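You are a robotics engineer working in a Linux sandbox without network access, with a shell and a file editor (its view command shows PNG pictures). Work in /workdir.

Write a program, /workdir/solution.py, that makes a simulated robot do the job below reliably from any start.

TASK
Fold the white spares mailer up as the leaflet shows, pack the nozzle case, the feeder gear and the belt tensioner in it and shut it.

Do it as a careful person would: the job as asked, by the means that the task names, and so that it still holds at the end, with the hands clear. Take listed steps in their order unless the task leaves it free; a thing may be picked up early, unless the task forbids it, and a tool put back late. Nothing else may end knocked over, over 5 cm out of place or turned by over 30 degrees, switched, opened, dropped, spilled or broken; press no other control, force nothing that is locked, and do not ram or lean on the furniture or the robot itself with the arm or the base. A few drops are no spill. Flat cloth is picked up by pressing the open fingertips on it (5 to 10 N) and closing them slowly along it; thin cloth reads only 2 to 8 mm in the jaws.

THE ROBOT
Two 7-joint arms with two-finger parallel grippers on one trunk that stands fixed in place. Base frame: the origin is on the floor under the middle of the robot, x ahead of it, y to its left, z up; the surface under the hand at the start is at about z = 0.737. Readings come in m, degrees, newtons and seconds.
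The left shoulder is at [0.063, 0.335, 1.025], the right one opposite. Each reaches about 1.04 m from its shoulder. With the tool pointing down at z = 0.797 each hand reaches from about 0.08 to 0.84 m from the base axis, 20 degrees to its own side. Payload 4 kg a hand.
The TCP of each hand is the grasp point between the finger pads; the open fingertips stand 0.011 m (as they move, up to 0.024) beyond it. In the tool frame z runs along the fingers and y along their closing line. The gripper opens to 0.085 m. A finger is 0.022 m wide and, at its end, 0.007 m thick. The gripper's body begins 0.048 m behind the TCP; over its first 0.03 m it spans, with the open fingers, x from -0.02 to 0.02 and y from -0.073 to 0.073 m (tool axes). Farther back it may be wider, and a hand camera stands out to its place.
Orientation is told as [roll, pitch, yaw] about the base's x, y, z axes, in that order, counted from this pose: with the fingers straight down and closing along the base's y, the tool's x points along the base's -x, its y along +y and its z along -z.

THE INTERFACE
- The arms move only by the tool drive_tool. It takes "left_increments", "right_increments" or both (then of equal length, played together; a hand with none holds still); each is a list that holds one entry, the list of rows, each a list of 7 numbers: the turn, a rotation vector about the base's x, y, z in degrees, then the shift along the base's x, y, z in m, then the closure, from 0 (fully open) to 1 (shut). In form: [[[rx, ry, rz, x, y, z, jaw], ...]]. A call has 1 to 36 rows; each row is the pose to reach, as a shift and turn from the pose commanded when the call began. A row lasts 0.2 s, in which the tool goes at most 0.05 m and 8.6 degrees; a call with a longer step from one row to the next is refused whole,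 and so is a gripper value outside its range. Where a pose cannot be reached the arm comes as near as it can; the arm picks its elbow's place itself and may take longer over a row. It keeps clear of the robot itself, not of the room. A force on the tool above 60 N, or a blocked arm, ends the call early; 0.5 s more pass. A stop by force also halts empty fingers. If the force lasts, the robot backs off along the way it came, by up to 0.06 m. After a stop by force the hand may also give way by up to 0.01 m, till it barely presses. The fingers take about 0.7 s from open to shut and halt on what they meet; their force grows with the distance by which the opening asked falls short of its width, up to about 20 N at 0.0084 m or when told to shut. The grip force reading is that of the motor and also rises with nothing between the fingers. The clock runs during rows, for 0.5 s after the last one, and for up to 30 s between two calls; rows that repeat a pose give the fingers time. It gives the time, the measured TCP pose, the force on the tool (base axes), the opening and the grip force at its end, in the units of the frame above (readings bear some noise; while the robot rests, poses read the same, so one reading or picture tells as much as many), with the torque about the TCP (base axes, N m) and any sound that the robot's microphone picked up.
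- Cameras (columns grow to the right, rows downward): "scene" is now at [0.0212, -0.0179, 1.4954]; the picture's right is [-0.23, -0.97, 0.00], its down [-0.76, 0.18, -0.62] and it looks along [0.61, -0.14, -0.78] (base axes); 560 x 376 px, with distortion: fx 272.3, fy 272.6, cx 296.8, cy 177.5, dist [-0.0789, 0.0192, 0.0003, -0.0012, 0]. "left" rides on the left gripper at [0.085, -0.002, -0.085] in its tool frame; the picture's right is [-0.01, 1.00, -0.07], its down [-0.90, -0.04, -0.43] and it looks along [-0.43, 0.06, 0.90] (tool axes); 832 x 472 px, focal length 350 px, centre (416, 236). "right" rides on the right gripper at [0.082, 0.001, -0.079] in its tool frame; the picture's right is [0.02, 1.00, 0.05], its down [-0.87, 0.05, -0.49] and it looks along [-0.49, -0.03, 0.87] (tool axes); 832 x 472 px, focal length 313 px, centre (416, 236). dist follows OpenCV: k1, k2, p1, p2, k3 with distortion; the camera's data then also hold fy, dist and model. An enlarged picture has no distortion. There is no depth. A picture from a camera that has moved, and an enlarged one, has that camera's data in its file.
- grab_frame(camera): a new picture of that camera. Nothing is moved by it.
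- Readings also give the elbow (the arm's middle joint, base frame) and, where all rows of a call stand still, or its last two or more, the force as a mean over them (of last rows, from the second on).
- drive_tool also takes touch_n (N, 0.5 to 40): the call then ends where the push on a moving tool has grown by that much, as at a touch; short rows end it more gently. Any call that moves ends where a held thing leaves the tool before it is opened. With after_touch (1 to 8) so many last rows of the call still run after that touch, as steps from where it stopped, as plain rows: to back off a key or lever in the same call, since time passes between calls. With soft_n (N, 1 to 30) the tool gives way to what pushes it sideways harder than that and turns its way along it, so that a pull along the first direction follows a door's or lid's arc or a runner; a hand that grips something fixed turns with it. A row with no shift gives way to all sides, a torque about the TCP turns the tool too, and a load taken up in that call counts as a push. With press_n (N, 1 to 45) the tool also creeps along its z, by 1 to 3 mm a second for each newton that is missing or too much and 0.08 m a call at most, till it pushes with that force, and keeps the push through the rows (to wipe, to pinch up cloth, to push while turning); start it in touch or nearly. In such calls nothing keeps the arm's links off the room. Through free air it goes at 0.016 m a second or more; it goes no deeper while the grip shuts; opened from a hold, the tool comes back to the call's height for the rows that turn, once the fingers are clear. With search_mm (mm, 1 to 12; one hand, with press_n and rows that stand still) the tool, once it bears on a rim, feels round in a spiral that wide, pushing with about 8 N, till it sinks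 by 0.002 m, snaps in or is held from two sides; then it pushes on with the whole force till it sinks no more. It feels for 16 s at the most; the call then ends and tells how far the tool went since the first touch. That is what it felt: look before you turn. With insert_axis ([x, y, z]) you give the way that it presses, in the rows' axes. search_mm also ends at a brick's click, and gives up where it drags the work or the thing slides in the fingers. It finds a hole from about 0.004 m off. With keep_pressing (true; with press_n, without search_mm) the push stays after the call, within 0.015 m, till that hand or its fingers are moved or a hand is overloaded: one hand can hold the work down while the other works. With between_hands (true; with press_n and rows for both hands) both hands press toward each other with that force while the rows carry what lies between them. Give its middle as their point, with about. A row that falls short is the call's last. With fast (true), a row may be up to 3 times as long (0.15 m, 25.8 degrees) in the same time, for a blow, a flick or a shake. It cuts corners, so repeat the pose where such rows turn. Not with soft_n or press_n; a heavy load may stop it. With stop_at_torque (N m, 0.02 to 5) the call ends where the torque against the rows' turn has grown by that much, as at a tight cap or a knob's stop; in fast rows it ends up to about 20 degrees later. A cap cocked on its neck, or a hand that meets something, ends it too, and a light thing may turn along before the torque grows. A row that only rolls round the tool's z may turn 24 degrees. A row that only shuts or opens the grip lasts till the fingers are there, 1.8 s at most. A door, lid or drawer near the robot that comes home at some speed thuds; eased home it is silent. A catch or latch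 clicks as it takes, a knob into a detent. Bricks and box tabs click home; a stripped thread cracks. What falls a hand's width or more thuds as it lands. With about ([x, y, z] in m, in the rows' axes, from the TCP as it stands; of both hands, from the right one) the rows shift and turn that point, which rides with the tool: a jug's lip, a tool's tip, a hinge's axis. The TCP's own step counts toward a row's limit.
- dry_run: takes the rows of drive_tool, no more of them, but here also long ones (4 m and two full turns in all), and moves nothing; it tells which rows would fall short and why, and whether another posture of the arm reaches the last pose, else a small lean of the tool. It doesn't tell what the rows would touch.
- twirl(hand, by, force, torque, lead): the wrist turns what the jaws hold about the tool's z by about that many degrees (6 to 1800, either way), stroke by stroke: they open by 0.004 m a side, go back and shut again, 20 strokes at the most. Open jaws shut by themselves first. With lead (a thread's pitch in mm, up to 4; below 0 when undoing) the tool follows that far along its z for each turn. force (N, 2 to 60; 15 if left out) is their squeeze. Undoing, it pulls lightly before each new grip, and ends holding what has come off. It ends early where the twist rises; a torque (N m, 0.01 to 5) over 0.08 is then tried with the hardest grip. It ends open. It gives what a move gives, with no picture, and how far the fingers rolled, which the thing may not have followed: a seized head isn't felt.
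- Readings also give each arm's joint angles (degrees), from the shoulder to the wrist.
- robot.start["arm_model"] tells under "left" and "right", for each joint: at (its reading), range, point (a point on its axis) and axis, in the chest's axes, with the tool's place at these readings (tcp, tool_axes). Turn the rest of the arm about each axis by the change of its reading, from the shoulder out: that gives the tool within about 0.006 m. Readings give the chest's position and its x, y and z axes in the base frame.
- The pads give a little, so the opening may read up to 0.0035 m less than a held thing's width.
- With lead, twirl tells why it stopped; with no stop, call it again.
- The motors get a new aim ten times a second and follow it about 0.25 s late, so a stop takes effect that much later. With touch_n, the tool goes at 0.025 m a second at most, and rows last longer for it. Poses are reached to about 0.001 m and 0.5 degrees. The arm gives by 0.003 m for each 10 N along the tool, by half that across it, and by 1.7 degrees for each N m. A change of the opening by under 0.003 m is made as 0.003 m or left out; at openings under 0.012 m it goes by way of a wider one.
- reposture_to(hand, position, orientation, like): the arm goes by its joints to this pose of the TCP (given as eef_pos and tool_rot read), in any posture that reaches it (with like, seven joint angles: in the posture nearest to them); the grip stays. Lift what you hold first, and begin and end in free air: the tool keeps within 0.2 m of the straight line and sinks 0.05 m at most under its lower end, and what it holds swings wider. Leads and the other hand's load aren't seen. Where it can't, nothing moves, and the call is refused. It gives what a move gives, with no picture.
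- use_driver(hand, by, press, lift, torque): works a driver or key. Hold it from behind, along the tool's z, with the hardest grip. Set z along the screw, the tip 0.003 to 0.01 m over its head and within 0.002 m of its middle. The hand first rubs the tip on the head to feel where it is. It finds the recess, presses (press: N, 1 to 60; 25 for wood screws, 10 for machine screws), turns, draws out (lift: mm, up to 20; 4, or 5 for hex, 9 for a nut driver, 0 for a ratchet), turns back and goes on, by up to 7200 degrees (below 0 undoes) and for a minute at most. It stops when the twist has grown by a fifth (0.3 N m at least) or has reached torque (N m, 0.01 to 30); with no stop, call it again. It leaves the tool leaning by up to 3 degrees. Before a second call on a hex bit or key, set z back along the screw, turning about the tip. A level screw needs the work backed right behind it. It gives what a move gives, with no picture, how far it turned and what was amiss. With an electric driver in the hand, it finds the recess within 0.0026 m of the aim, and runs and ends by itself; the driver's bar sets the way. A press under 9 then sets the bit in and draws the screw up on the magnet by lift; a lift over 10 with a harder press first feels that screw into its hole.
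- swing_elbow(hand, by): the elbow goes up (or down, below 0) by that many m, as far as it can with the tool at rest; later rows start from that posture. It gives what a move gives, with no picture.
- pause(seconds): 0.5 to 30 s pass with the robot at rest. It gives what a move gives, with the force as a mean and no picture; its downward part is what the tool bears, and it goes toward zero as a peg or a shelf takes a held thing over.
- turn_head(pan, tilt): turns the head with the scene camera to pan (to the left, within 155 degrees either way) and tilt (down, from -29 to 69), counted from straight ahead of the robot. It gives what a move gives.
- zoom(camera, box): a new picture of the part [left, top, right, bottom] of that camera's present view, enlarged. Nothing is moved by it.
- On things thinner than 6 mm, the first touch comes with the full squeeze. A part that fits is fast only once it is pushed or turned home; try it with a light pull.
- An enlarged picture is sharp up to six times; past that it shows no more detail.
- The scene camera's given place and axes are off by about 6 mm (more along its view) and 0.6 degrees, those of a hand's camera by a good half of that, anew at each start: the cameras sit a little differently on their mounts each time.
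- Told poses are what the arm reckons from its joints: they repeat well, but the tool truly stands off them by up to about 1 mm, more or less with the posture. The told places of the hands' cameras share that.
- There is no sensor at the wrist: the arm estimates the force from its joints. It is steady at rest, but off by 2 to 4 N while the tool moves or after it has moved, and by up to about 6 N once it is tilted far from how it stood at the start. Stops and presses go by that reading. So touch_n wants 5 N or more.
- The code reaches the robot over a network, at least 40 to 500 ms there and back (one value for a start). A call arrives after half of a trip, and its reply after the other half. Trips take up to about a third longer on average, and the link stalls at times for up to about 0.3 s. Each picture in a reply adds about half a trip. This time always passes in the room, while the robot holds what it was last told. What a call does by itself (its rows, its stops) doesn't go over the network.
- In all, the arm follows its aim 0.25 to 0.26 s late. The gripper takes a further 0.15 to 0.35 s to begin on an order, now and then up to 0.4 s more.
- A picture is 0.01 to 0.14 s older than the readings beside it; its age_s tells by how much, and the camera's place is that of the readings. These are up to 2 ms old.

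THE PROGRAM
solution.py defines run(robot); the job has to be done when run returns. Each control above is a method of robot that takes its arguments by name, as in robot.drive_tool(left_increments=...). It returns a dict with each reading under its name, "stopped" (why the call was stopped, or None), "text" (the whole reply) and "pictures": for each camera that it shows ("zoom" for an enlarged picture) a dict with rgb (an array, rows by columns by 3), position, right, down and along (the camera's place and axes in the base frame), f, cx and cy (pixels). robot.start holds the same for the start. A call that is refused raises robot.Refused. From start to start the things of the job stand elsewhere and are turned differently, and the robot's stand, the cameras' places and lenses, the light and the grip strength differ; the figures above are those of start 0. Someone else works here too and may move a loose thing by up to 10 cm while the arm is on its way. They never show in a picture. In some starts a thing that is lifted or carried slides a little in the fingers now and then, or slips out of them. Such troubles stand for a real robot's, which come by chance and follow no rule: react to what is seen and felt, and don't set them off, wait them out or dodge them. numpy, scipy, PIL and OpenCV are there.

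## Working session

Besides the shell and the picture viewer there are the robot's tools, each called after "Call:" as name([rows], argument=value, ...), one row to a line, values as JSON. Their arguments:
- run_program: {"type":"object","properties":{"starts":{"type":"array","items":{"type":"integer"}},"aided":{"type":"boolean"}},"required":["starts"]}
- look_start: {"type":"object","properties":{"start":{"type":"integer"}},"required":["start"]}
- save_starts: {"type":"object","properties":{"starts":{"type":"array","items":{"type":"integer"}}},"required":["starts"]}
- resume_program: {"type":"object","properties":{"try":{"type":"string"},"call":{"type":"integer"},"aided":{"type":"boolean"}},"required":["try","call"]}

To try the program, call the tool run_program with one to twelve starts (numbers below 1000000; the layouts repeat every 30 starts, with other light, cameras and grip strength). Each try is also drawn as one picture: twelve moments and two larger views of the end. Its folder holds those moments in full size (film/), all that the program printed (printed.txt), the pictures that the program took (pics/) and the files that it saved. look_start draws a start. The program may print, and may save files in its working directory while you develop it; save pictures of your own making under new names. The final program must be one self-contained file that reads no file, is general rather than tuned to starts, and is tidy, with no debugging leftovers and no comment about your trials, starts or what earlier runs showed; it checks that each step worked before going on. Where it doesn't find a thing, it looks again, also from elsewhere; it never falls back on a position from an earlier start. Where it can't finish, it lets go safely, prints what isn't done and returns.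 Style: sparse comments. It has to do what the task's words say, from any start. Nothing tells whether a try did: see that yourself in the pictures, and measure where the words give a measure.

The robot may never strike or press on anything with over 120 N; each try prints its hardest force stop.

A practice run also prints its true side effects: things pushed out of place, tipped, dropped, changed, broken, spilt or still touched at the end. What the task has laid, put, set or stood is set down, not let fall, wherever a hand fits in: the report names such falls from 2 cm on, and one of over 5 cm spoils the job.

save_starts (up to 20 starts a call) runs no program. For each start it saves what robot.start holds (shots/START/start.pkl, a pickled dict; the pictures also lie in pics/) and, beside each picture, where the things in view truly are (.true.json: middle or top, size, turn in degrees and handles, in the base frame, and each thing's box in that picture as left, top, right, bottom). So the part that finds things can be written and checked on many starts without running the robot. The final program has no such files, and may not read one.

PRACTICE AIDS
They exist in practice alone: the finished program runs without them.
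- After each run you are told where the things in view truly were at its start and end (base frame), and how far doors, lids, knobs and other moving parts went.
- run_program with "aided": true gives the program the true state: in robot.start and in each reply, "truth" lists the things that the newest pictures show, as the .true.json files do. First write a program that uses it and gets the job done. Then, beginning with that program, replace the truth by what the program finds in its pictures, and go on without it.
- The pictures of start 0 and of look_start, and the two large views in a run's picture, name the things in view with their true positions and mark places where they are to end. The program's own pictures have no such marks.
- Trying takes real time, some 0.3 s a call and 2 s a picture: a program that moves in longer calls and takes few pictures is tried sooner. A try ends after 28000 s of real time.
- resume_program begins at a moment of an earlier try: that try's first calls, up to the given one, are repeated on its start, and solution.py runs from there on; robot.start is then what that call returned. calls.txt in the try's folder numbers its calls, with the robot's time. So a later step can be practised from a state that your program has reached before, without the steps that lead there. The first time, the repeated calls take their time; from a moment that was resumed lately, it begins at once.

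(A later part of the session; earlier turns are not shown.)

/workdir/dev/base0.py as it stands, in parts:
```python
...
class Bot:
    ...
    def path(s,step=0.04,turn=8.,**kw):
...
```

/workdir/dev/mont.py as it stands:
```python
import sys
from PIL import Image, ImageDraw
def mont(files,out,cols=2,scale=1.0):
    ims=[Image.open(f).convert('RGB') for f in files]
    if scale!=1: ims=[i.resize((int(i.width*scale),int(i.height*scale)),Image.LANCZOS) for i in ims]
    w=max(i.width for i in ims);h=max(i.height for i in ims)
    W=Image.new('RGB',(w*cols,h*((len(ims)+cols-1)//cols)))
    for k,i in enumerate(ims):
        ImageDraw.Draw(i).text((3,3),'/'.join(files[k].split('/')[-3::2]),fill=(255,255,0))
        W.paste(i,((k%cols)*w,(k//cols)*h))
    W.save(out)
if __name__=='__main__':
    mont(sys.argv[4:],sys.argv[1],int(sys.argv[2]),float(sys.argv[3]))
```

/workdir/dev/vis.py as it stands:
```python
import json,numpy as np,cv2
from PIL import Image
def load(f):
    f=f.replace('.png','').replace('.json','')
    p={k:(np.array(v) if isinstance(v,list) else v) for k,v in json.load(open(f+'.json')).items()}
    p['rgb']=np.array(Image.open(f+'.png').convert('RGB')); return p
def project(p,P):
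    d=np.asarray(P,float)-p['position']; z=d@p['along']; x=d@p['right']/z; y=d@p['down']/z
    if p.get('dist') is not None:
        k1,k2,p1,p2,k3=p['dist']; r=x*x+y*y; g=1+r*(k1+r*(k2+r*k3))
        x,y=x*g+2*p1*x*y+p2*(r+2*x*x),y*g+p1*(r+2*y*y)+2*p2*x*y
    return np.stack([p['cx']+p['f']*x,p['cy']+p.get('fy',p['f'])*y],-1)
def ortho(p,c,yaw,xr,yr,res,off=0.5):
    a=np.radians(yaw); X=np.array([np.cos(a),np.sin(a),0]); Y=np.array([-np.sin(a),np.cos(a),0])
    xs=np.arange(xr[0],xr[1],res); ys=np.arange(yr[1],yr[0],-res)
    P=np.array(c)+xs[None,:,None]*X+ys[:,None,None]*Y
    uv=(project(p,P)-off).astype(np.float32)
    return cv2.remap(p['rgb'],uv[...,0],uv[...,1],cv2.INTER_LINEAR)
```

```bash
cd /workdir && cat dev/geo.py dev/edges.py dev/edges.json; ls shots/21 shots/21/pics; python3 -c "
import json
d=json.load(open('shots/21/pics/000_scene.true.json'))
print(json.dumps(d)[:5000])"
```

```text
import numpy as np,pickle,sys,cv2
sys.path.insert(0,'/workdir/dev')
from base0 import *
from scipy.spatial import ConvexHull
def rect(x0,x1,y0,y1): return [(x0,y0),(x1,y0),(x1,y1),(x0,y1)]
PAN={'base':(None,None,None,rect(-93,93,-51.5,51.5)),
 'fw':('base',(0,-51.5),(0,-1),rect(-90,90,-119.5,-51.5)),
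 'bw':('base',(0,51.5),(0,1),rect(-90,90,51.5,120.5)),
 'lid':('bw',(0,120.5),(0,1),rect(-82.3,82.3,120.5,219)),
 'tuck':('lid',(0,219),(0,1),[(-77,219),(77,219),(77,260),(71,275),(55,281.5),(-55,281.5),(-71,275),(-77,260)])}
for n,s in(('l',-1),('r',1)):
    m=lambda P,t=1:[(s*x,t*y) for x,y in P]
    E=[(90,54.5),(132,54.5),(136,58.5),(136,101.5),(112,116),(90,117.5)]
    PAN[n+'fe']=('fw',(s*90,0),(s,0),m(E,-1)); PAN[n+'be']=('bw',(s*90,0),(s,0),m(E))
    PAN[n+'ow']=('base',(s*93,0),(s,0),m(rect(93,162,-52.5,52.5))); PAN[n+'wt']=(n+'ow',(s*162,0),(s,0),m(rect(162,169,-50,50)))
    PAN[n+'iw']=(n+'wt',(s*169,0),(s,0),m([(169,-48.6),(234.4,-45.5),(237.5,-9),(237.5,9),(234.4,45.5),(169,48.6)]))
    PAN[n+'lw']=('lid',(s*82.3,0),(s,0),m([(82.3,123),(110,137),(130,157),(141,178),(141,191.5),(82.3,212.5)]))
def poses(A):
    T={}
    for n,(p,piv,o,_) in PAN.items():
        if p is None: T[n]=(np.eye(3),np.array([0,0,1.5])); continue
        R=rot(np.cross([*o,0],[0,0,1]),A.get(n,0)); c=np.array([*piv,0.]); Rp,tp=T[p]; T[n]=(Rp@R,tp+Rp@(c-R@c))
    return T
def on(A,n,x,y,z=0): R,t=poses(A)[n]; return t+R@np.array([x,y,z],float)
def samples(P,d=4):
    P=np.array(P,np.float32); g=np.mgrid[P[:,0].min():P[:,0].max():d*1.5,P[:,1].min():P[:,1].max():d*1.5].reshape(2,-1).T
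    S=[p for p in g if cv2.pointPolygonTest(P,(float(p[0]),float(p[1])),False)>0]
    for a,b in zip(P,np.roll(P,-1,0)): S+=list(np.linspace(a,b,int(np.linalg.norm(a-b)/d)+2))
    return np.c_[S,np.zeros(len(S))]
SMP={n:samples(v[3]) for n,v in PAN.items()}
def tipz(w): return 24-56.89+np.sqrt(57.15**2-(w/2-5.48)**2)
_c={}
def grip(w):
    w=round(w)
    if w in _c: return _c[w]
    t=tipz(w); h=w/2; f=w/85; G={}
    ex=lambda L,s:np.array([(sx*x,s*y,z) for x,y,z in L for sx in(-1,1)],float)
    for n,s in(('+',1),('-',-1)):
        G['fing'+n]=ex([(11,h,t),(11,h+5,t),(11,h+12.5,t-7),(11,h+12.5,t-37),(11,h,t-38)],s)
        G['foll'+n]=ex([(11,h+7,t-7),(11,h+12.5,t-7),(14,h+30,t-46),(14,h+7,t-52)],s)
        G['link'+n]=ex([(14,h+30,t-44),(18,h+7,t-46),(14,62+13*f,-60+24*f),(14,62+8*f,-92),(19,8,-82)],s)
    G['body']=ex([(20,38,-48),(20,42,-82),(37,42,-98)],1); G['body']=np.r_[G['body'],G['body']*[1,-1,1]]
    a=np.linspace(0,6.283,13)[:-1]; cyl=lambda r,z0,z1:np.array([(r*np.cos(u),r*np.sin(u),z) for u in a for z in(z0,z1)])
    box=lambda x0,x1,y,z0,z1:np.array([(x,v,z) for x in(x0,x1) for v in(-y,y) for z in(z0,z1)],float)
    G['cyl']=cyl(39,-95,-140); G['wrist']=cyl(46,-140,-350)
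    G['box']=box(-54,-30,20,-83,-120); G['cam']=box(63,100,22,-76,-118); G['vis']=box(0,78,46,-115,-170)
    out={}
    for n,P in G.items():
        H=ConvexHull(P); pts=[P]
        for sx in H.simplices:
            for i in range(3): a_,b_=P[sx[i]],P[sx[i-1]]; pts.append(np.linspace(a_,b_,int(np.linalg.norm(a_-b_)/14)+2))
        out[n]=(P,np.unique(np.round(H.equations,4),axis=0),np.unique(np.round(np.vstack(pts)),axis=0))
    _c[w]=out; return out
def ori(cam,lean=0,toward=0):
    a=np.radians(toward); c=np.radians(cam)
    return rot([-np.sin(a),np.cos(a),0],lean)@frame([0,0,-1],[np.cos(c),np.sin(c),0])
def tcp(tip,Q,w): return np.array(tip,float)-Q[:,2]*tipz(w)
def clear(A,tip,Q,w,skip=()):
    "sorted list of (distance, part, panel)"
    T=poses(A); p=tcp(tip,Q,w); G=grip(w); out=[]
    for n,(R,t) in T.items():
        S=(SMP[n]@R.T+t-p)@Q
        for g,(P,E,_) in G.items():
            if n in skip and g[:4] in('fing',): continue
            out.append(((S@E[:,:3].T+E[:,3]).max(1).min()-1.5,g,n))
    for g,(P,E,_) in G.items():
        if not('base' in skip and g[:4]=='fing'): out.append(((P@Q.T+p)[:,2].min(),g,'table'))
    return sorted(out)
def between(a,b):
    best=(999,'','')
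    for (t1,Q1,w1),(t2,Q2,w2),sw in((a,b,0),(b,a,1)):
        for g,(_,_,S) in grip(w1).items():
            S=(S@Q1.T+tcp(t1,Q1,w1)-tcp(t2,Q2,w2))@Q2
            for k,(_,E,_) in grip(w2).items():
                d=(S@E[:,:3].T+E[:,3]).max(1).min()
                if d<best[0]: best=(d,*((k,g) if sw else(g,k)))
    return best
ST=pickle.load(open('/workdir/shots/21/start.pkl','rb')); ARM={h:Arm(ST,h) for h in('left','right')}
MC=rot([0,0,1],-90)
def reach(h,tip,Q,w,x=0.62,q=None):
    q,e=ARM[h].ik(np.array([x,0,.74])+MC@tcp(tip,Q,w)/1000,MC@Q,q); return q,e*1000
def report(tag,A,left=None,right=None,skip=(),n=3):
    s=tag
    for h,v in(('left',left),('right',right)):
        if v is None: continue
        q,e=reach(h,*v); c=clear(A,*v,skip); seen=set(); L=[]
        for d,g,p in c:
            if p not in seen: seen.add(p); L.append('%s/%s %.0f'%(g,p,d))
        s+=' | %s j4 %d j6 %d j7 %d%s: '%(h[0].upper(),q[3],q[5],q[6],' FAIL%.0f'%e if e>1 else '')+', '.join(L[:n])
    if left and right: s+=' | LR %.0f %s/%s'%between(left,right)
    print(s)
def draw(A,hands,views=((0,0),(90,0),(0,90)),sc=0.7,size=(380,300)):
    ims=[]
    for az,el in views:
        V=rot([1,0,0],el)@rot([0,0,1],-az); im=np.full((size[1],size[0],3),255,np.uint8); L=[]
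        for n,(R,t) in poses(A).items(): L.append(((np.c_[PAN[n][3],np.zeros(len(PAN[n][3]))]@R.T+t)@V.T,(230,220,180)))
        for (tip,Q,w),c in zip(hands,((120,120,255),(255,120,120))):
            for g,(P,_,_) in grip(w).items(): L.append(((P@Q.T+tcp(tip,Q,w))@V.T,c))
        for P,c in sorted(L,key=lambda v:-v[0][:,1].mean()):
            u=cv2.convexHull(np.c_[size[0]/2+sc*P[:,0],size[1]*(.9 if el<45 else .6)-sc*P[:,2]].astype(np.int32)); cv2.fillConvexPoly(im,u,c); cv2.polylines(im,[u],True,(0,0,0))
        ims.append(im)
    return np.hstack(ims)
exec(open('/workdir/dev/base1.py').read())
def hv(v,s): v=mirror(v,s); return (v[:3],att(*v[3:6]),v[6])
def rep(tag,A,r=None,l=None,**k): report(tag,A,left=None if l is None else hv(l,-1),right=None if r is None else hv(r,1),**k)
import sys; sys.path.insert(0,'dev')
from vis import *
ims=[];E={}
for s in range(30):
    p=load(f'shots/{s}/pics/000_scene'); T={}
    for c in('scene','left','right'):
        for t in json.load(open(f'shots/{s}/pics/000_{c}.true.json'))['things']: T[t['name']]=t
    z=[t['foot_top_z'][0] for t in T.values() if 'foot_top_z' in t][0]
    im=ortho(p,[0,0,z],-90,(-.5,.5),(.2,.8),.003).copy()
    g=np.log(cv2.GaussianBlur(im.astype(np.float32),(0,0),.7)+8); ref=g[:85].reshape(-1,3); w=ref[:,0]-ref[:,2]; ref=np.median(ref[w>np.percentile(w,55)],0)
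    d=g-ref; m=((np.abs(d.mean(2))<.22)&(np.linalg.norm(d-d.mean(2,keepdims=True),axis=2)<.1)).astype(np.float32)
    u=np.arange(im.shape[1]); best=(-1,)
    for a in np.arange(-30,30,.5):
        V=(np.arange(60,170)[:,None]+np.tan(np.radians(a))*(u-len(u)/2)).astype(np.float32)
        f=cv2.remap(m,np.broadcast_to(u,V.shape).astype(np.float32),V,1).mean(1); sc=np.convolve(f,[-1,-1,-1,0,1,1,1],'valid')/3
        if sc.max()>best[0]: best=(sc.max(),a,63+sc.argmax())
    sc,a,v=best; t=np.tan(np.radians(a))*len(u)/2
    for k in range(0,len(u),12): cv2.circle(im,(k,int(round(v-t+2*t*k/len(u)))),1,(0,255,0),-1)
    ims.append(im[60:180]); E[s]=(round(.8-v*.003,3),a); print(s,E[s][0],a,'%.2f'%sc,end=' | ')
Image.fromarray(np.vstack([np.hstack(ims[i:i+5]) for i in range(0,30,5)])).save('dev/m.png')
json.dump(E,open('dev/edges.json','w'))
{"0": [0.44, 9.0], "1": [0.455, 2.0], "2": [0.455, 13.5], "3": [0.473, -14.5], "4": [0.449, 2.5], "5": [0.455, -7.5], "6": [0.485, 13.0], "7": [0.455, 6.5], "8": [0.428, -8.5], "9": [0.494, -8.5], "10": [0.521, 13.0], "11": [0.413, -10.0], "12": [0.491, -2.5], "13": [0.431, -0.5], "14": [0.416, 9.5], "15": [0.494, -15.0], "16": [0.428, -10.5], "17": [0.431, 8.0], "18": [0.458, 9.0], "19": [0.479, -9.5], "20": [0.476, 7.5], "21": [0.494, 6.0], "22": [0.41, -3.0], "23": [0.446, 4.5], "24": [0.395, -1.0], "25": [0.434, -3.0], "26": [0.518, -2.0], "27": [0.482, 12.5], "28": [0.437, -12.5], "29": [0.407, 6.5]}shots/21:
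pics
start.pkl

shots/21/pics:
000_left.json
000_left.png
000_left.true.json
000_right.json
000_right.png
000_right.true.json
000_scene.json
000_scene.png
000_scene.true.json
{"time_s": 0.0, "things": [{"name": "white spares mailer", "centre": [0.596, -0.07, 0.743], "size": [0.186, 0.103, 0.003], "yaw": -84.0, "tilt": 0, "foot_top_z": [0.742, 0.745], "box": [220, 156, 290, 201]}, {"name": "nozzle case", "centre": [0.775, 0.205, 0.75], "size": [0.059, 0.038, 0.015], "yaw": 95.0, "tilt": 0, "foot_top_z": [0.742, 0.757], "box": [148, 146, 169, 161]}, {"name": "white spares mailer inside", "top": [0.6, -0.069, 0.745], "size": [0.142, 0.076], "yaw": -84.0}, {"name": "feeder gear", "centre": [0.678, -0.369, 0.751], "size": [0.046, 0.046, 0.017], "yaw": 49.0, "tilt": 0, "foot_top_z": [0.742, 0.759], "box": [331, 129, 346, 143]}, {"name": "belt tensioner", "centre": [0.565, -0.376, 0.75], "size": [0.057, 0.025, 0.017], "yaw": 6.0, "tilt": 0, "foot_top_z": [0.742, 0.759], "box": [348, 152, 362, 170]}, {"name": "white spares mailer left wall top", "centre": [0.578, 0.095, 0.743], "moves": "turns", "axis": [0.99, 0.11, 0.0], "pivot": [0.578, 0.092, 0.743], "now": -0.0, "shut_open": [90.0, 0.0], "box": [196, 182, 206, 209]}, {"name": "white spares mailer left outer wall", "centre": [0.582, 0.058, 0.743], "moves": "turns", "axis": [0.99, 0.11, 0.0], "pivot": [0.586, 0.023, 0.743], "now": -0.0, "shut_open": [90.0, 0.0], "box": [197, 174, 229, 210]}, {"name": "white spares mailer left inner wall", "centre": [0.574, 0.132, 0.743], "handles": [[0.571, 0.158, 0.743]], "moves": "turns", "axis": [0.99, 0.11, 0.0], "pivot": [0.578, 0.099, 0.743], "now": -0.0, "shut_open": [90.0, 0.0], "box": [173, 183, 203, 216]}, {"name": "white spares mailer left front ear", "centre": [0.5, 0.033, 0.743],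 "handles": [[0.502, 0.05, 0.743]], "moves": "turns", "axis": [0.99, 0.11, 0.0], "pivot": [0.5, 0.01, 0.743], "now": -0.0, "shut_open": [90.0, 0.0], "box": [216, 201, 237, 222]}, {"name": "white spares mailer left back ear", "centre": [0.668, 0.052, 0.743], "handles": [[0.662, 0.068, 0.743]], "moves": "turns", "axis": [0.99, 0.11, 0.0], "pivot": [0.672, 0.029, 0.743], "now": 0.0, "shut_open": [90.0, 0.0], "box": [202, 159, 221, 178]}, {"name": "white spares mailer front wall", "centre": [0.511, -0.079, 0.743], "moves": "turns", "axis": [-0.11, 0.99, 0.0], "pivot": [0.545, -0.075, 0.743], "now": -0.0, "shut_open": [90.0, 0.0], "box": [231, 180, 299, 220]}, {"name": "white spares mailer back wall", "centre": [0.682, -0.06, 0.743], "moves": "turns", "axis": [0.11, -0.99, 0.0], "pivot": [0.647, -0.064, 0.743], "now": -0.0, "shut_open": [90.0, 0.0], "box": [216, 141, 277, 174]}, {"name": "white spares mailer left lid wing", "centre": [0.753, 0.056, 0.743], "handles": [[0.759, 0.083, 0.743]], "moves": "turns", "axis": [0.99, 0.11, 0.0], "pivot": [0.755, 0.03, 0.743], "now": 0.0, "shut_open": [90.0, 0.0], "box": [195, 138, 217, 158]}, {"name": "white spares mailer lid", "centre": [0.765, -0.051, 0.743], "moves": "turns", "axis": [0.11, -0.99, 0.0], "pivot": [0.716, -0.056, 0.743], "now": -0.0, "shut_open": [90.0, 0.0], "box": [210, 123, 267, 157]}, {"name": "white spares mailer right front ear", "centre": [0.524, -0.191, 0.743], "handles": [[0.53, -0.207, 0.743]], "moves": "turns", "axis": [-0.99, -0.11, 0.0], "pivot": [0.52, -0.168, 0.743], "now": -0.0, "shut_open": [90.0, 0.0], "box": [289, 177, 311, 198]}, {"name": "white spares mailer right outer wall", "centre": [0.61, -0.197, 0.743], "moves": "turns", "axis": [-0.99, -0.11, 0.0], "pivot": [0.606, -0.162, 0.743], "now": -0.0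, "shut_open": [90.0, 0.0], "box": [278, 149, 311, 180]}]}
```

View /workdir/dev/scenes0.png

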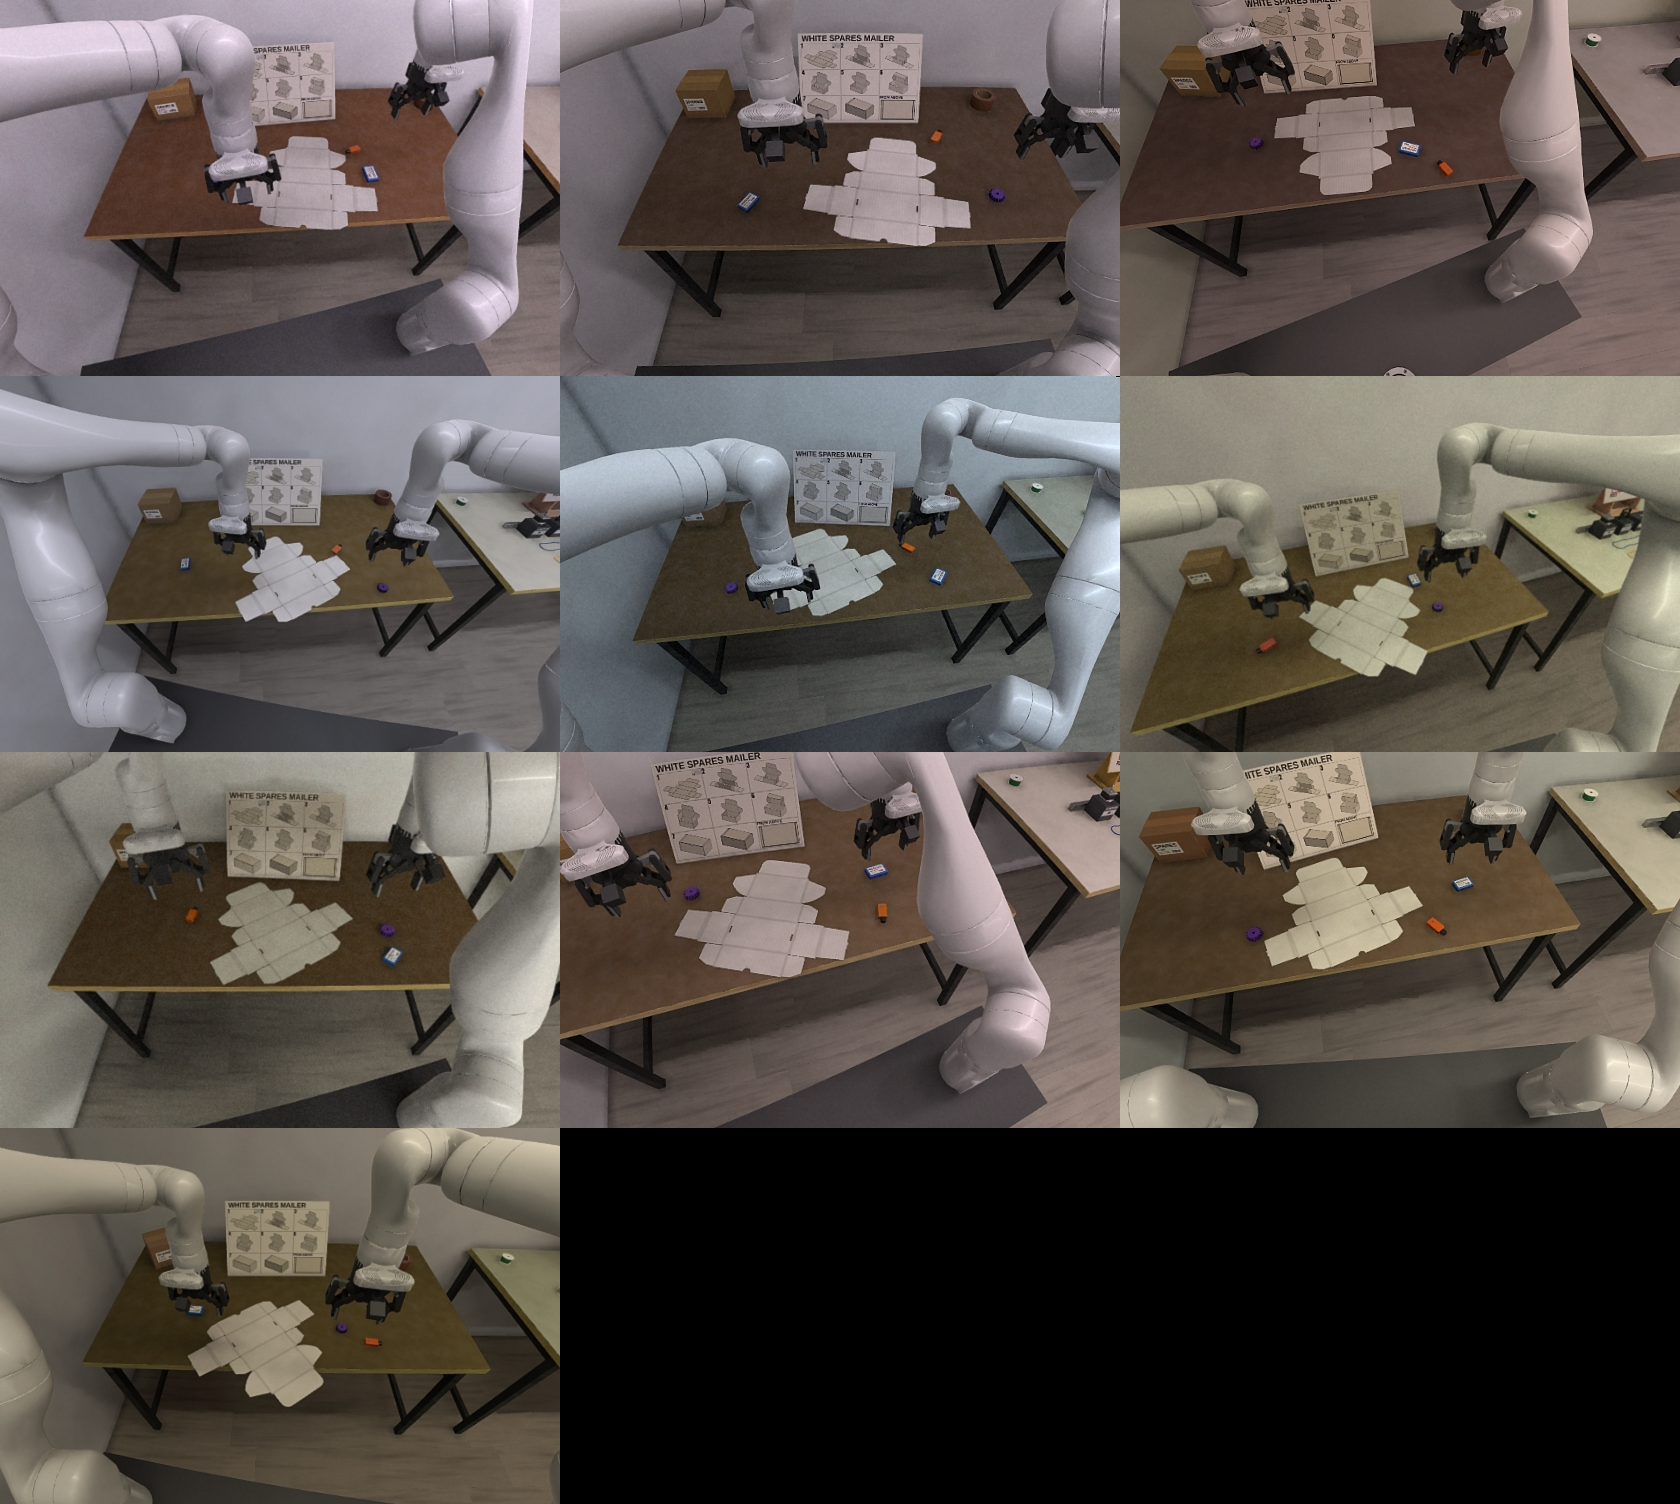

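```bash
cd /workdir && ls runs | tail -12; for r in 026 027 029 030 031 034; do ls runs/$r*/pics/*.png | tr '\n' ' ' | sed 's/runs\/[^ ]*pics\///g'; echo; done; python3 dev/mont.py dev/m.png 3 1 $(ls runs/026*/pics/*zoom.png | tail -2) $(ls runs/027*/pics/*zoom.png | tail -1) $(ls runs/030*/pics/*zoom.png | tail -1) $(ls runs/031*/pics/*zoom.png | tail -3) $(ls runs/034*/pics/*zoom.png | tail -5)
```

```text
023_start21
024_start21
025_start21
026_start21
027_start21
028_start21
029_start21
030_start21
031_start21
032_start21
033_start21
034_start21
000_left.png 000_right.png 000_scene.png 010_left.png 021_left.png 040_left.png 057_left.png 059_left.png 061_left.png 064_zoom.png 
073_scene.png 078_left.png 105_right.png 147_left.png 160_left.png 188_right.png 198_zoom.png 
127_scene.png 130_left.png 159_left.png 162_zoom.png 
163_scene.png 172_left.png 210_zoom.png 
212_scene.png 229_left.png 246_right.png 262_right.png 267_left.png 276_zoom.png 286_zoom.png 297_right.png 308_zoom.png 317_zoom.png 
320_scene.png 332_zoom.png 335_zoom.png 345_zoom.png 357_zoom.png 
```

View /workdir/dev/m.png

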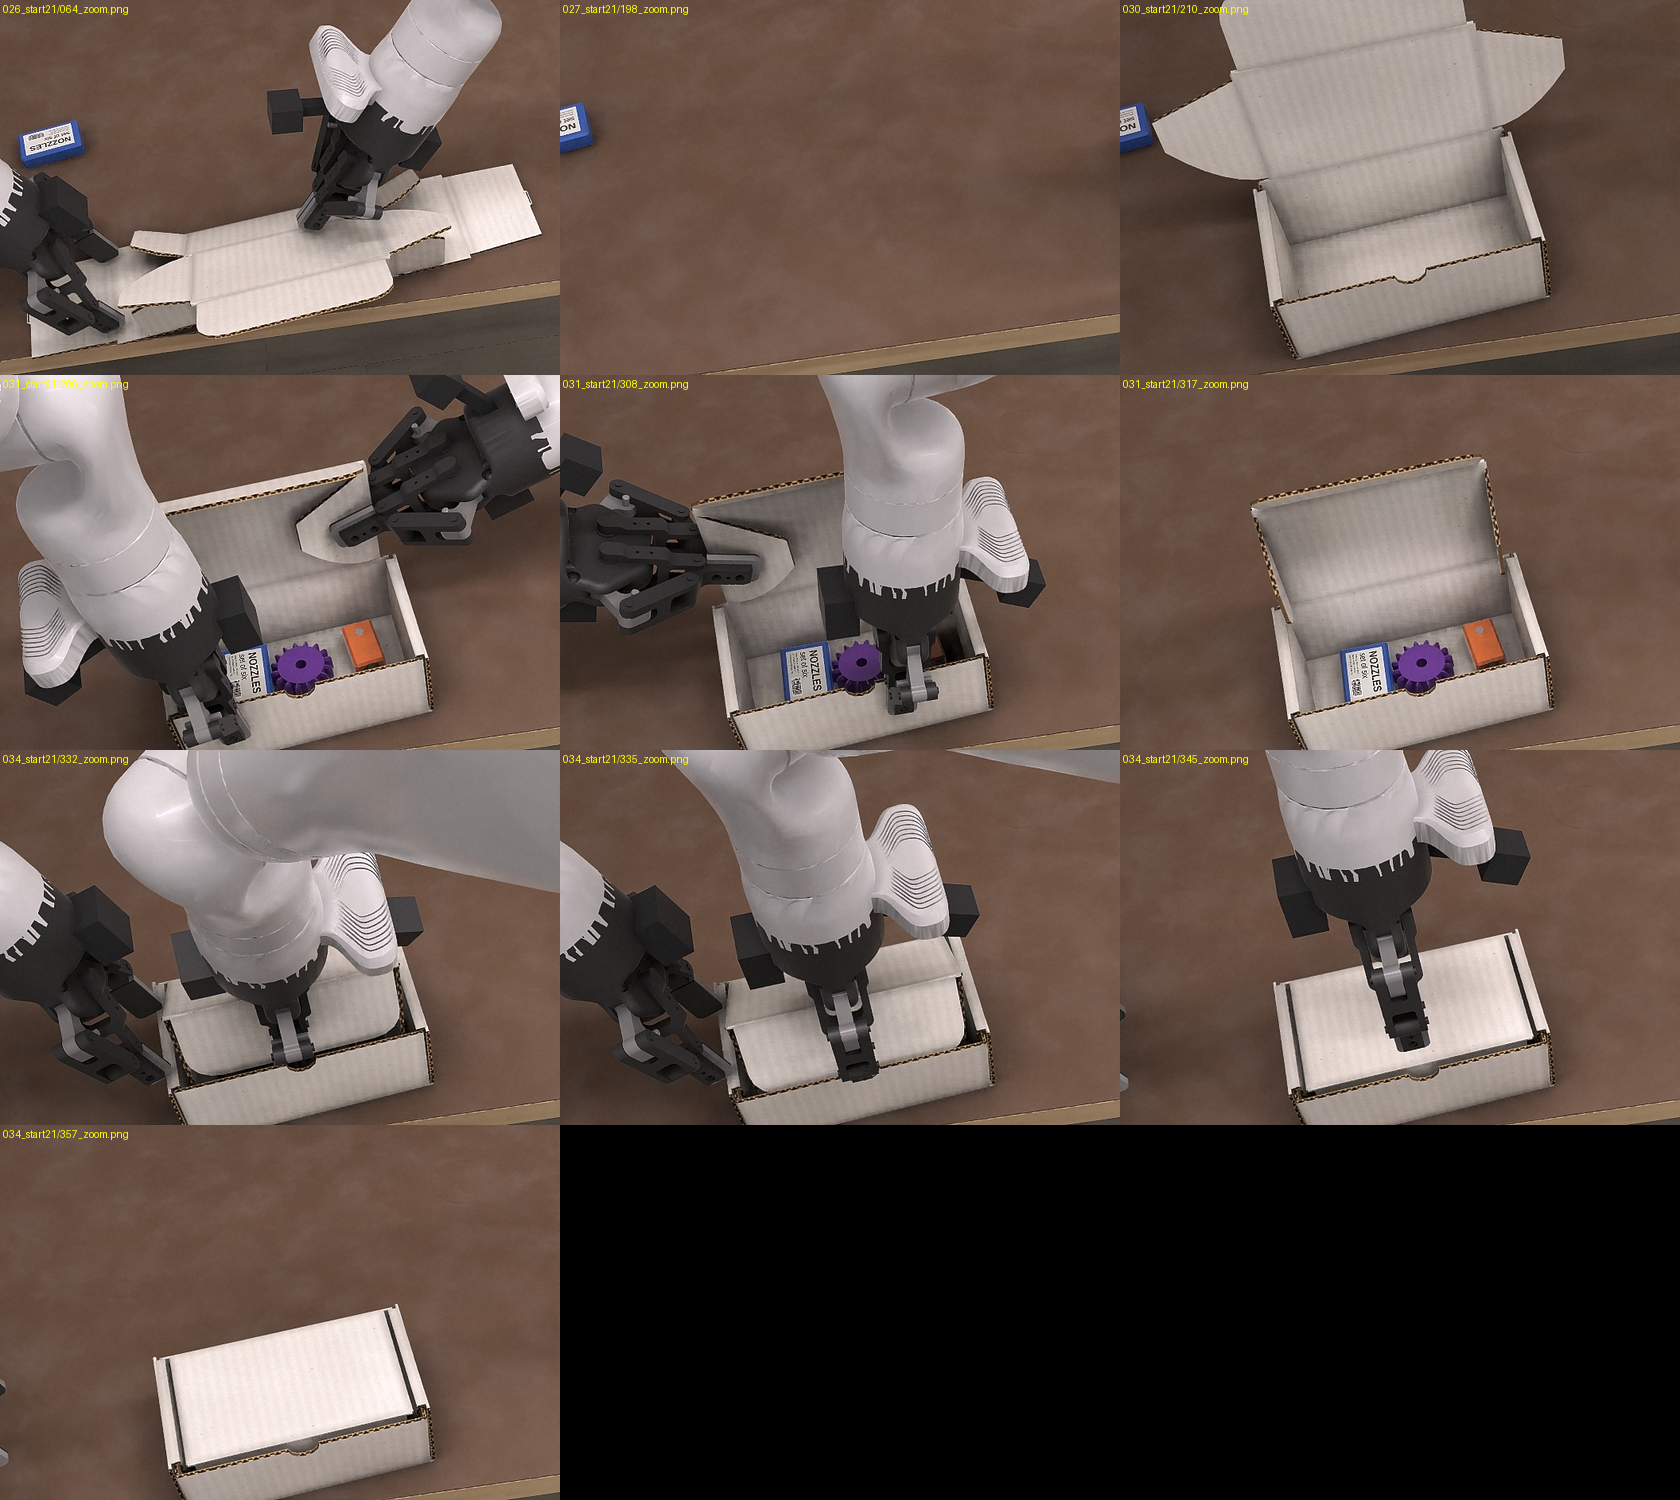

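```bash
cd /workdir && for r in 026 029 030 031 034; do echo == $r; grep -v -E '^(\.\.\.\.|-------)' runs/${r}_start21/printed.txt | cut -c1-150; done; ls runs/030_start21; cat runs/030_start21/pics/210_zoom.json; cat runs/030_start21/pics/163_scene.json
```

```text
== 026
moved t24 r 144,64,1 w0 F -1,-1,2 | 0,0,2 y-90 t0  
[ 0.573 -0.002  0.742]
fw t41 r 54,-5,36 w0 F -2,-6,5 | 2,4,1 y-89 t0 fw=142 lfe=-14 rfe=-14 
back t46 r 230,-61,60 w0 F 0,-2,-0 | 2,4,1 y-89 t0 fw=83 lfe=-1 rfe=-1 
pinch t53 l 34,-51,35 w3 F 1,-0,3 | 0,1,2 y-90 t0 fw=90 
  repost [24.9, 32.9, 41.2, 92.4, 141.9, -70.3, -91.9]
lift t71 l 34,-51,104 w3 F 1,1,1 | 8,-0,68 y-90 t17 fw=78 
in t73 r 57,243,26 w0 F 3,-1,-1 | 7,-0,71 y-90 t14 fw=82 rlw=2 
down t75 l 34,-51,36 w3 F 2,0,2 | -0,-1,17 y-90 t16 bw=2 fw=106 
free t77 l 34,-51,110 w50 F 1,-0,1 | -0,-1,17 y-90 t16 fw=82 
hold t88 l 15,7,6 w86 F -2,-2,22 | -1,1,1 y-90 t0 bw=26 l=7 rlw=14 
bw30 t90 r 58,228,78 w0 F 5,4,-0 | 0,0,1 y-90 t0 bw=42 l=8 rlw=10 
bw50 t92 r 55,192,133 w0 F 6,2,-2 | 0,0,1 y-90 t0 bw=45 rlw=-1 
bw75 t94 r 54,121,182 w0 F 6,1,-1 | 0,0,1 y-90 t0 bw=68 tf=2 
bw95 t95 r 53,54,195 w0 F 5,3,-1 | 0,0,1 y-90 t0 bw=88 
off t100 r 129,200,101 w0 F 4,1,-1 | 0,0,1 y-90 t0 bw=41 l=1 
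hold2 t112 l 160,2,6 w74 F -1,-3,23 | -0,-2,2 y-90 t0  
118 t117 r 52,-24,176 w0 F 5,3,1 | 0,0,2 y-90 t0 bw=112 l=7 
low t119 r 29,21,76 w0 F 3,3,2 | 0,0,2 y-90 t0 bw=119 l=3 
bw130 t120 r 25,8,70 w0 F 5,3,1 | 0,0,2 y-90 t0 bw=129 
bw140 t121 r 23,-1,62 w0 F 3,4,2 | -0,-1,2 y-90 t0 bw=137 lbe=-2 rbe=-2 
bw150 t122 r 22,-7,55 w0 F 5,6,7 | -0,-1,1 y-90 t0 bw=142 lbe=-9 l=8 rbe=-9 
 t131 r 29,-27,164 w0 F 3,2,0 | -0,-1,2 y-90 t0 bw=117 lbe=-6 l=2 
   (left tool)
 t136 r 189,152,166 w0 F 4,2,-1 | 1,-1,1 y-90 t0 bw=83 rbe=-6 
 t142 r 189,152,166 w0 F 4,2,-1 | 1,-1,1 y-90 t0  
== 029
 t241 l 150,-26,59 w0 F 1,-0,1 | 0,0,2 y-90 t0 bw=72 fw=90 lbe=88 lfe=90 rbe=88 rfe=89 
nudge t250 l 55,17,190 w0 F 2,3,0 | 0,0,4 y-89 t3 bw=93 fw=93 l=13 
 t258 l 201,0,120 w0 F 0,0,1 | 0,1,2 y-90 t0 bw=82 fw=90 l=1 
roll t261 l 266,-7,8 w0 F 1,0,0 | 0,0,21 y-90 t9 fw=87 row=7 
on t264 l 224,-8,8 w0 F -1,2,1 | 0,1,2 y-90 t0 fw=90 liw=5 low=9 lwt=5 row=1 
open t272 l 123,-7,109 w75 F 1,-0,2 | 0,0,2 y-90 t0 low=90 
roll165 t283 l 84,-7,29 w24 F 4,-0,3 | 0,0,2 y-90 t0 liw=80 lwt=82 
roll178 t284 l 87,-7,27 w17 F 5,-2,4 | -1,0,2 y-90 t0 liw=92 lwt=78 
squeeze t286 l 90,-7,27 w9 F 3,-0,4 | 0,0,2 y-90 t0 liw=110 lwt=70 
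let t289 l 89,0,91 w0 F 1,-2,1 | 0,0,2 y-90 t0 liw=108 
   heard click
press t291 l 88,1,73 w0 F -0,-3,16 | 0,0,2 y-90 t0 lbe=91 liw=99 lwt=80 
up t292 l 90,-19,111 w0 F 1,0,1 | 0,0,2 y-90 t0  
== 030
 t292 l 89,-19,111 w0 F 1,0,1 | 0,0,2 y-90 t0 bw=82 fw=90 lbe=89 lfe=90 liw=99 low=90 lwt=80 rbe=88 rfe=89 
pinch t316 l 52,-52,36 w3 F 2,-0,2 | 0,0,2 y-90 t0  
roll t319 r 265,-8,8 w0 F 2,1,0 | -0,-1,22 y-90 t9  
on t321 r 222,-9,8 w0 F 4,0,-1 | 0,1,2 y-90 t0 riw=5 row=10 rwt=6 
open t329 r 123,-8,109 w75 F 1,-1,-0 | -0,-1,2 y-90 t0 rbe=90 row=90 
roll t338 r 84,-7,29 w23 F -1,-1,4 | -0,-1,1 y-90 t0 riw=74 rwt=88 
lean t340 r 84,6,25 w21 F -2,-10,9 | -1,2,1 y-89 t0 riw=82 rwt=85 
z16 t340 r 84,7,23 w22 F -1,-10,12 | -1,2,1 y-89 t0  
z13 t341 r 84,7,22 w22 F -2,-8,15 | -1,2,1 y-89 t0  
z11 t342 r 84,8,21 w22 F -2,-7,15 | -1,2,1 y-89 t0 riw=84 rwt=83 
w12 t343 r 86,8,20 w16 F -4,-6,14 | -1,2,1 y-89 t0 riw=99 rwt=74 
squeeze t345 r 89,8,19 w10 F -0,-8,13 | -1,3,2 y-89 t0 riw=108 rwt=72 
z9 t346 r 89,9,18 w10 F 1,-8,15 | -1,3,2 y-89 t0 riw=104 rwt=76 
   heard click
z7 t347 r 89,9,17 w10 F 1,-8,17 | -1,3,2 y-89 t0 riw=100 rwt=80 
z5 t348 r 89,9,17 w10 F 1,-10,20 | -1,3,2 y-89 t0  
open t350 r 88,8,10 w30 F -2,-7,9 | -1,1,2 y-89 t0 riw=92 rwt=88 
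z3 t350 r 88,8,10 w30 F -2,-7,11 | -1,1,2 y-89 t0  
up t352 r 90,-20,100 w30 F -2,-2,0 | 1,-1,1 y-90 t0  
tray t366 r 250,-40,170 w0 F 1,-0,0 | 1,-1,1 y-90 t0  
== 031
nozzle case 0.0 [210. 203.   5.  10.  -1.  -5.  38.]
got t376 l 211,201,150 w38 F 0,1,-0 | 0,0,1 y-90 t0 low=90 lwt=80 rbe=89 rfe=89 riw=92 row=90 rwt=88 
put t390 l 16,7,45 w45 F 2,1,0 | 0,0,1 y-90 t0 bw=83 fw=90 lfe=90 liw=99 
   (left tool)
[-33.  11.  11.] 180.0
belt tensioner 0.0 [371.  -7.   5.  -1.  10.  96.  25.]
got t409 r 371,-6,149 w25 F 0,-1,1 | 0,0,1 y-90 t0 lbe=89 
put t421 r 20,8,45 w32 F -1,-1,0 | 0,0,1 y-90 t0  
[55. 10. 11.] -176.0
feeder gear 0.0 [364. 106.   5.   0.  10.  90.  46.]
got t440 r 364,106,149 w46 F -1,1,0 | 0,0,1 y-90 t0  
   (left tool)
put t452 r 5,8,45 w53 F -2,-2,-0 | 0,0,1 y-90 t0  
[ 4.  8. 12.] -132.0
pinch t468 l 52,-53,35 w3 F -0,-1,4 | -0,-1,2 y-90 t0  
pinch t477 r 52,66,208 w3 F 5,3,1 | -0,-1,1 y-90 t0 l=4 
tuck t480 r 52,25,157 w3 F 5,2,4 | -0,-1,1 y-90 t0 tf=110 
 t485 r 161,28,190 w40 F 5,2,1 | -0,-1,1 y-90 t0 l=1 
w45 t492 r 115,62,118 w70 F 4,3,-1 | 1,-2,3 y-91 t1 rlw=36 
w90 t493 r 87,43,119 w70 F 5,3,0 | -0,-1,3 y-90 t1 rlw=91 
in t496 r 50,36,118 w44 F 6,2,-0 | -1,-1,2 y-90 t0 rlw=136 tf=55 
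hem t503 r 50,50,118 w14 F 6,2,-0 | -0,-1,2 y-90 t0 l=-1 rlw=163 
out t508 r 150,36,118 w52 F 4,1,-1 | -0,-1,2 y-90 t0 bw=89 rlw=96 
pinch t528 r 25,-51,35 w3 F -0,-1,1 | 0,0,2 y-90 t0  
w45 t533 l 115,61,118 w70 F -1,2,-1 | -0,-1,3 y-90 t1 bw=91 fw=91 llw=38 
w90 t535 l 86,43,118 w71 F -1,3,0 | 0,0,2 y-90 t1 llw=90 l=4 
in t537 l 50,35,118 w43 F 1,1,2 | 1,-0,1 y-90 t0 llw=135 l=0 
hem t545 l 50,49,118 w15 F 2,-2,-0 | 0,0,1 y-90 t0 llw=161 tf=46 
out t549 l 150,36,118 w52 F 2,1,1 | 0,0,2 y-90 t0 bw=89 llw=94 
ready t559 r 250,-40,170 w0 F -0,-0,-0 | -0,-1,1 y-90 t0  
== 034
hold t567 l 97,-3,70 w56 F -1,0,6 | 0,0,1 y-90 t0 bw=89 fw=90 liw=100 llw=94 low=90 lwt=80 riw=92 rlw=95 rwt=88 tf=45 
tent t574 r 0,22,154 w40 F -0,-1,3 | 0,0,1 y-90 t0 l=9 tf=104 
l12 t576 r -0,13,148 w40 F -0,0,4 | 0,0,1 y-90 t0 bw=91 l=13 tf=106 
l20 t577 r -0,4,142 w41 F -0,-2,5 | 0,0,1 y-90 t0 l=20 
l30 t578 r -0,-6,130 w41 F -2,-1,5 | 0,0,1 y-90 t0 l=30 tf=108 
l40 t580 r -0,-12,115 w41 F -2,-4,3 | 0,0,1 y-90 t0 l=40 tf=114 
l48 t581 r -0,-15,105 w41 F -1,-5,5 | 0,0,1 y-90 t0 l=48 tf=117 
l54 t583 r -1,-17,95 w45 F -3,-4,2 | 0,0,1 y-90 t0 l=54 
l61 t584 r -0,-16,88 w47 F -2,-1,4 | 0,0,1 y-90 t0 lfe=90 l=58 tf=119 
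open t587 r -0,-33,92 w76 F -1,0,4 | 1,-0,1 y-90 t0 fw=83 tf=102 
l70 t588 r -0,-37,90 w76 F 1,-0,5 | 1,-1,1 y-90 t0 l=67 
l78 t589 r -0,-39,82 w76 F 0,-2,4 | 1,-1,1 y-90 t0 l=76 tf=98 
l84 t590 r -0,-40,77 w76 F -0,-2,4 | 1,-1,1 y-90 t0 l=83 tf=95 
l88 t591 r -0,-40,73 w76 F -0,0,4 | 1,-1,1 y-90 t0 l=87 tf=92 
l92 t592 r -0,-40,69 w76 F 0,0,2 | 1,-1,1 y-90 t0 l=92 tf=88 
free t599 r 0,-40,131 w75 F -2,-0,0 | 1,-1,1 y-90 t0 rfe=89 
z70 t604 r -0,-33,70 w0 F -0,-1,0 | 1,-1,1 y-90 t0  
z67 t604 r -0,-33,68 w0 F -1,-1,2 | 1,-1,1 y-90 t0  
z64 t605 r -0,-33,68 w0 F 0,-3,7 | 1,-1,1 y-90 t0  
z61 t606 r -0,-33,68 w0 F 1,-4,10 | 1,-1,1 y-90 t0  
free t619 r 0,-33,130 w0 F -2,-0,0 | 1,-1,1 y-90 t0  
 t624 r 250,-40,171 w0 F -0,-1,0 | 1,-1,1 y-90 t0 row=90 
 t654 r 250,-40,171 w0 F 0,-1,1 | 1,-1,1 y-90 t0  
calls.txt
film
film.png
pics
printed.txt
solution.py
{"position": [0.0173, -0.0213, 1.4916], "right": [-0.279, -0.9603, 0.0], "down": [-0.7792, 0.2264, -0.5845], "along": [0.5613, -0.1631, -0.8114], "f": 1219.7, "cx": 531.8, "cy": 247.7, "age_s": 0.034}{"position": [0.0172, -0.0213, 1.4916], "right": [-0.279, -0.9603, 0.0], "down": [-0.7792, 0.2264, -0.5845], "along": [0.5613, -0.1631, -0.8114], "f": 315.0, "cx": 296.8, "cy": 182.3, "fy": 315.3, "dist": [-0.0541, 0.0028, 0.0002, -0.0006, 0], "model": "radial", "age_s": 0.045}
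```

```bash
cd /workdir && cat > /tmp/st.py <<'E'
import sys; sys.path.insert(0,'dev')
from vis import *
rows={n:[] for n in('nozzle case','feeder gear','belt tensioner')}
for s in range(30):
    for c in('left','right'):
        p=load(f'shots/{s}/pics/000_{c}')
        for t in json.load(open(f'shots/{s}/pics/000_{c}.true.json'))['things']:
            if t['name'] in rows:
                rows[t['name']].append(ortho(p,[*t['centre'][:2],t['foot_top_z'][1]],t['yaw'],(-.05,.05),(-.04,.04),.001))
ims=[]
for n,L in rows.items():
    print(n,len(L)); L=(L+[L[0]*0]*28)[:28]; ims+=[np.hstack([x[:80,:100] for x in L[:14]]),np.hstack([x[:80,:100] for x in L[14:]])]
Image.fromarray(np.vstack(ims)).save('dev/m.png')
E
python3 /tmp/st.py; python3 dev/mont.py dev/m2.png 2 0.9 runs/031_start21/pics/{229_left,246_right,262_right,267_left}.png
```

```text
nozzle case 60
feeder gear 60
belt tensioner 60
```

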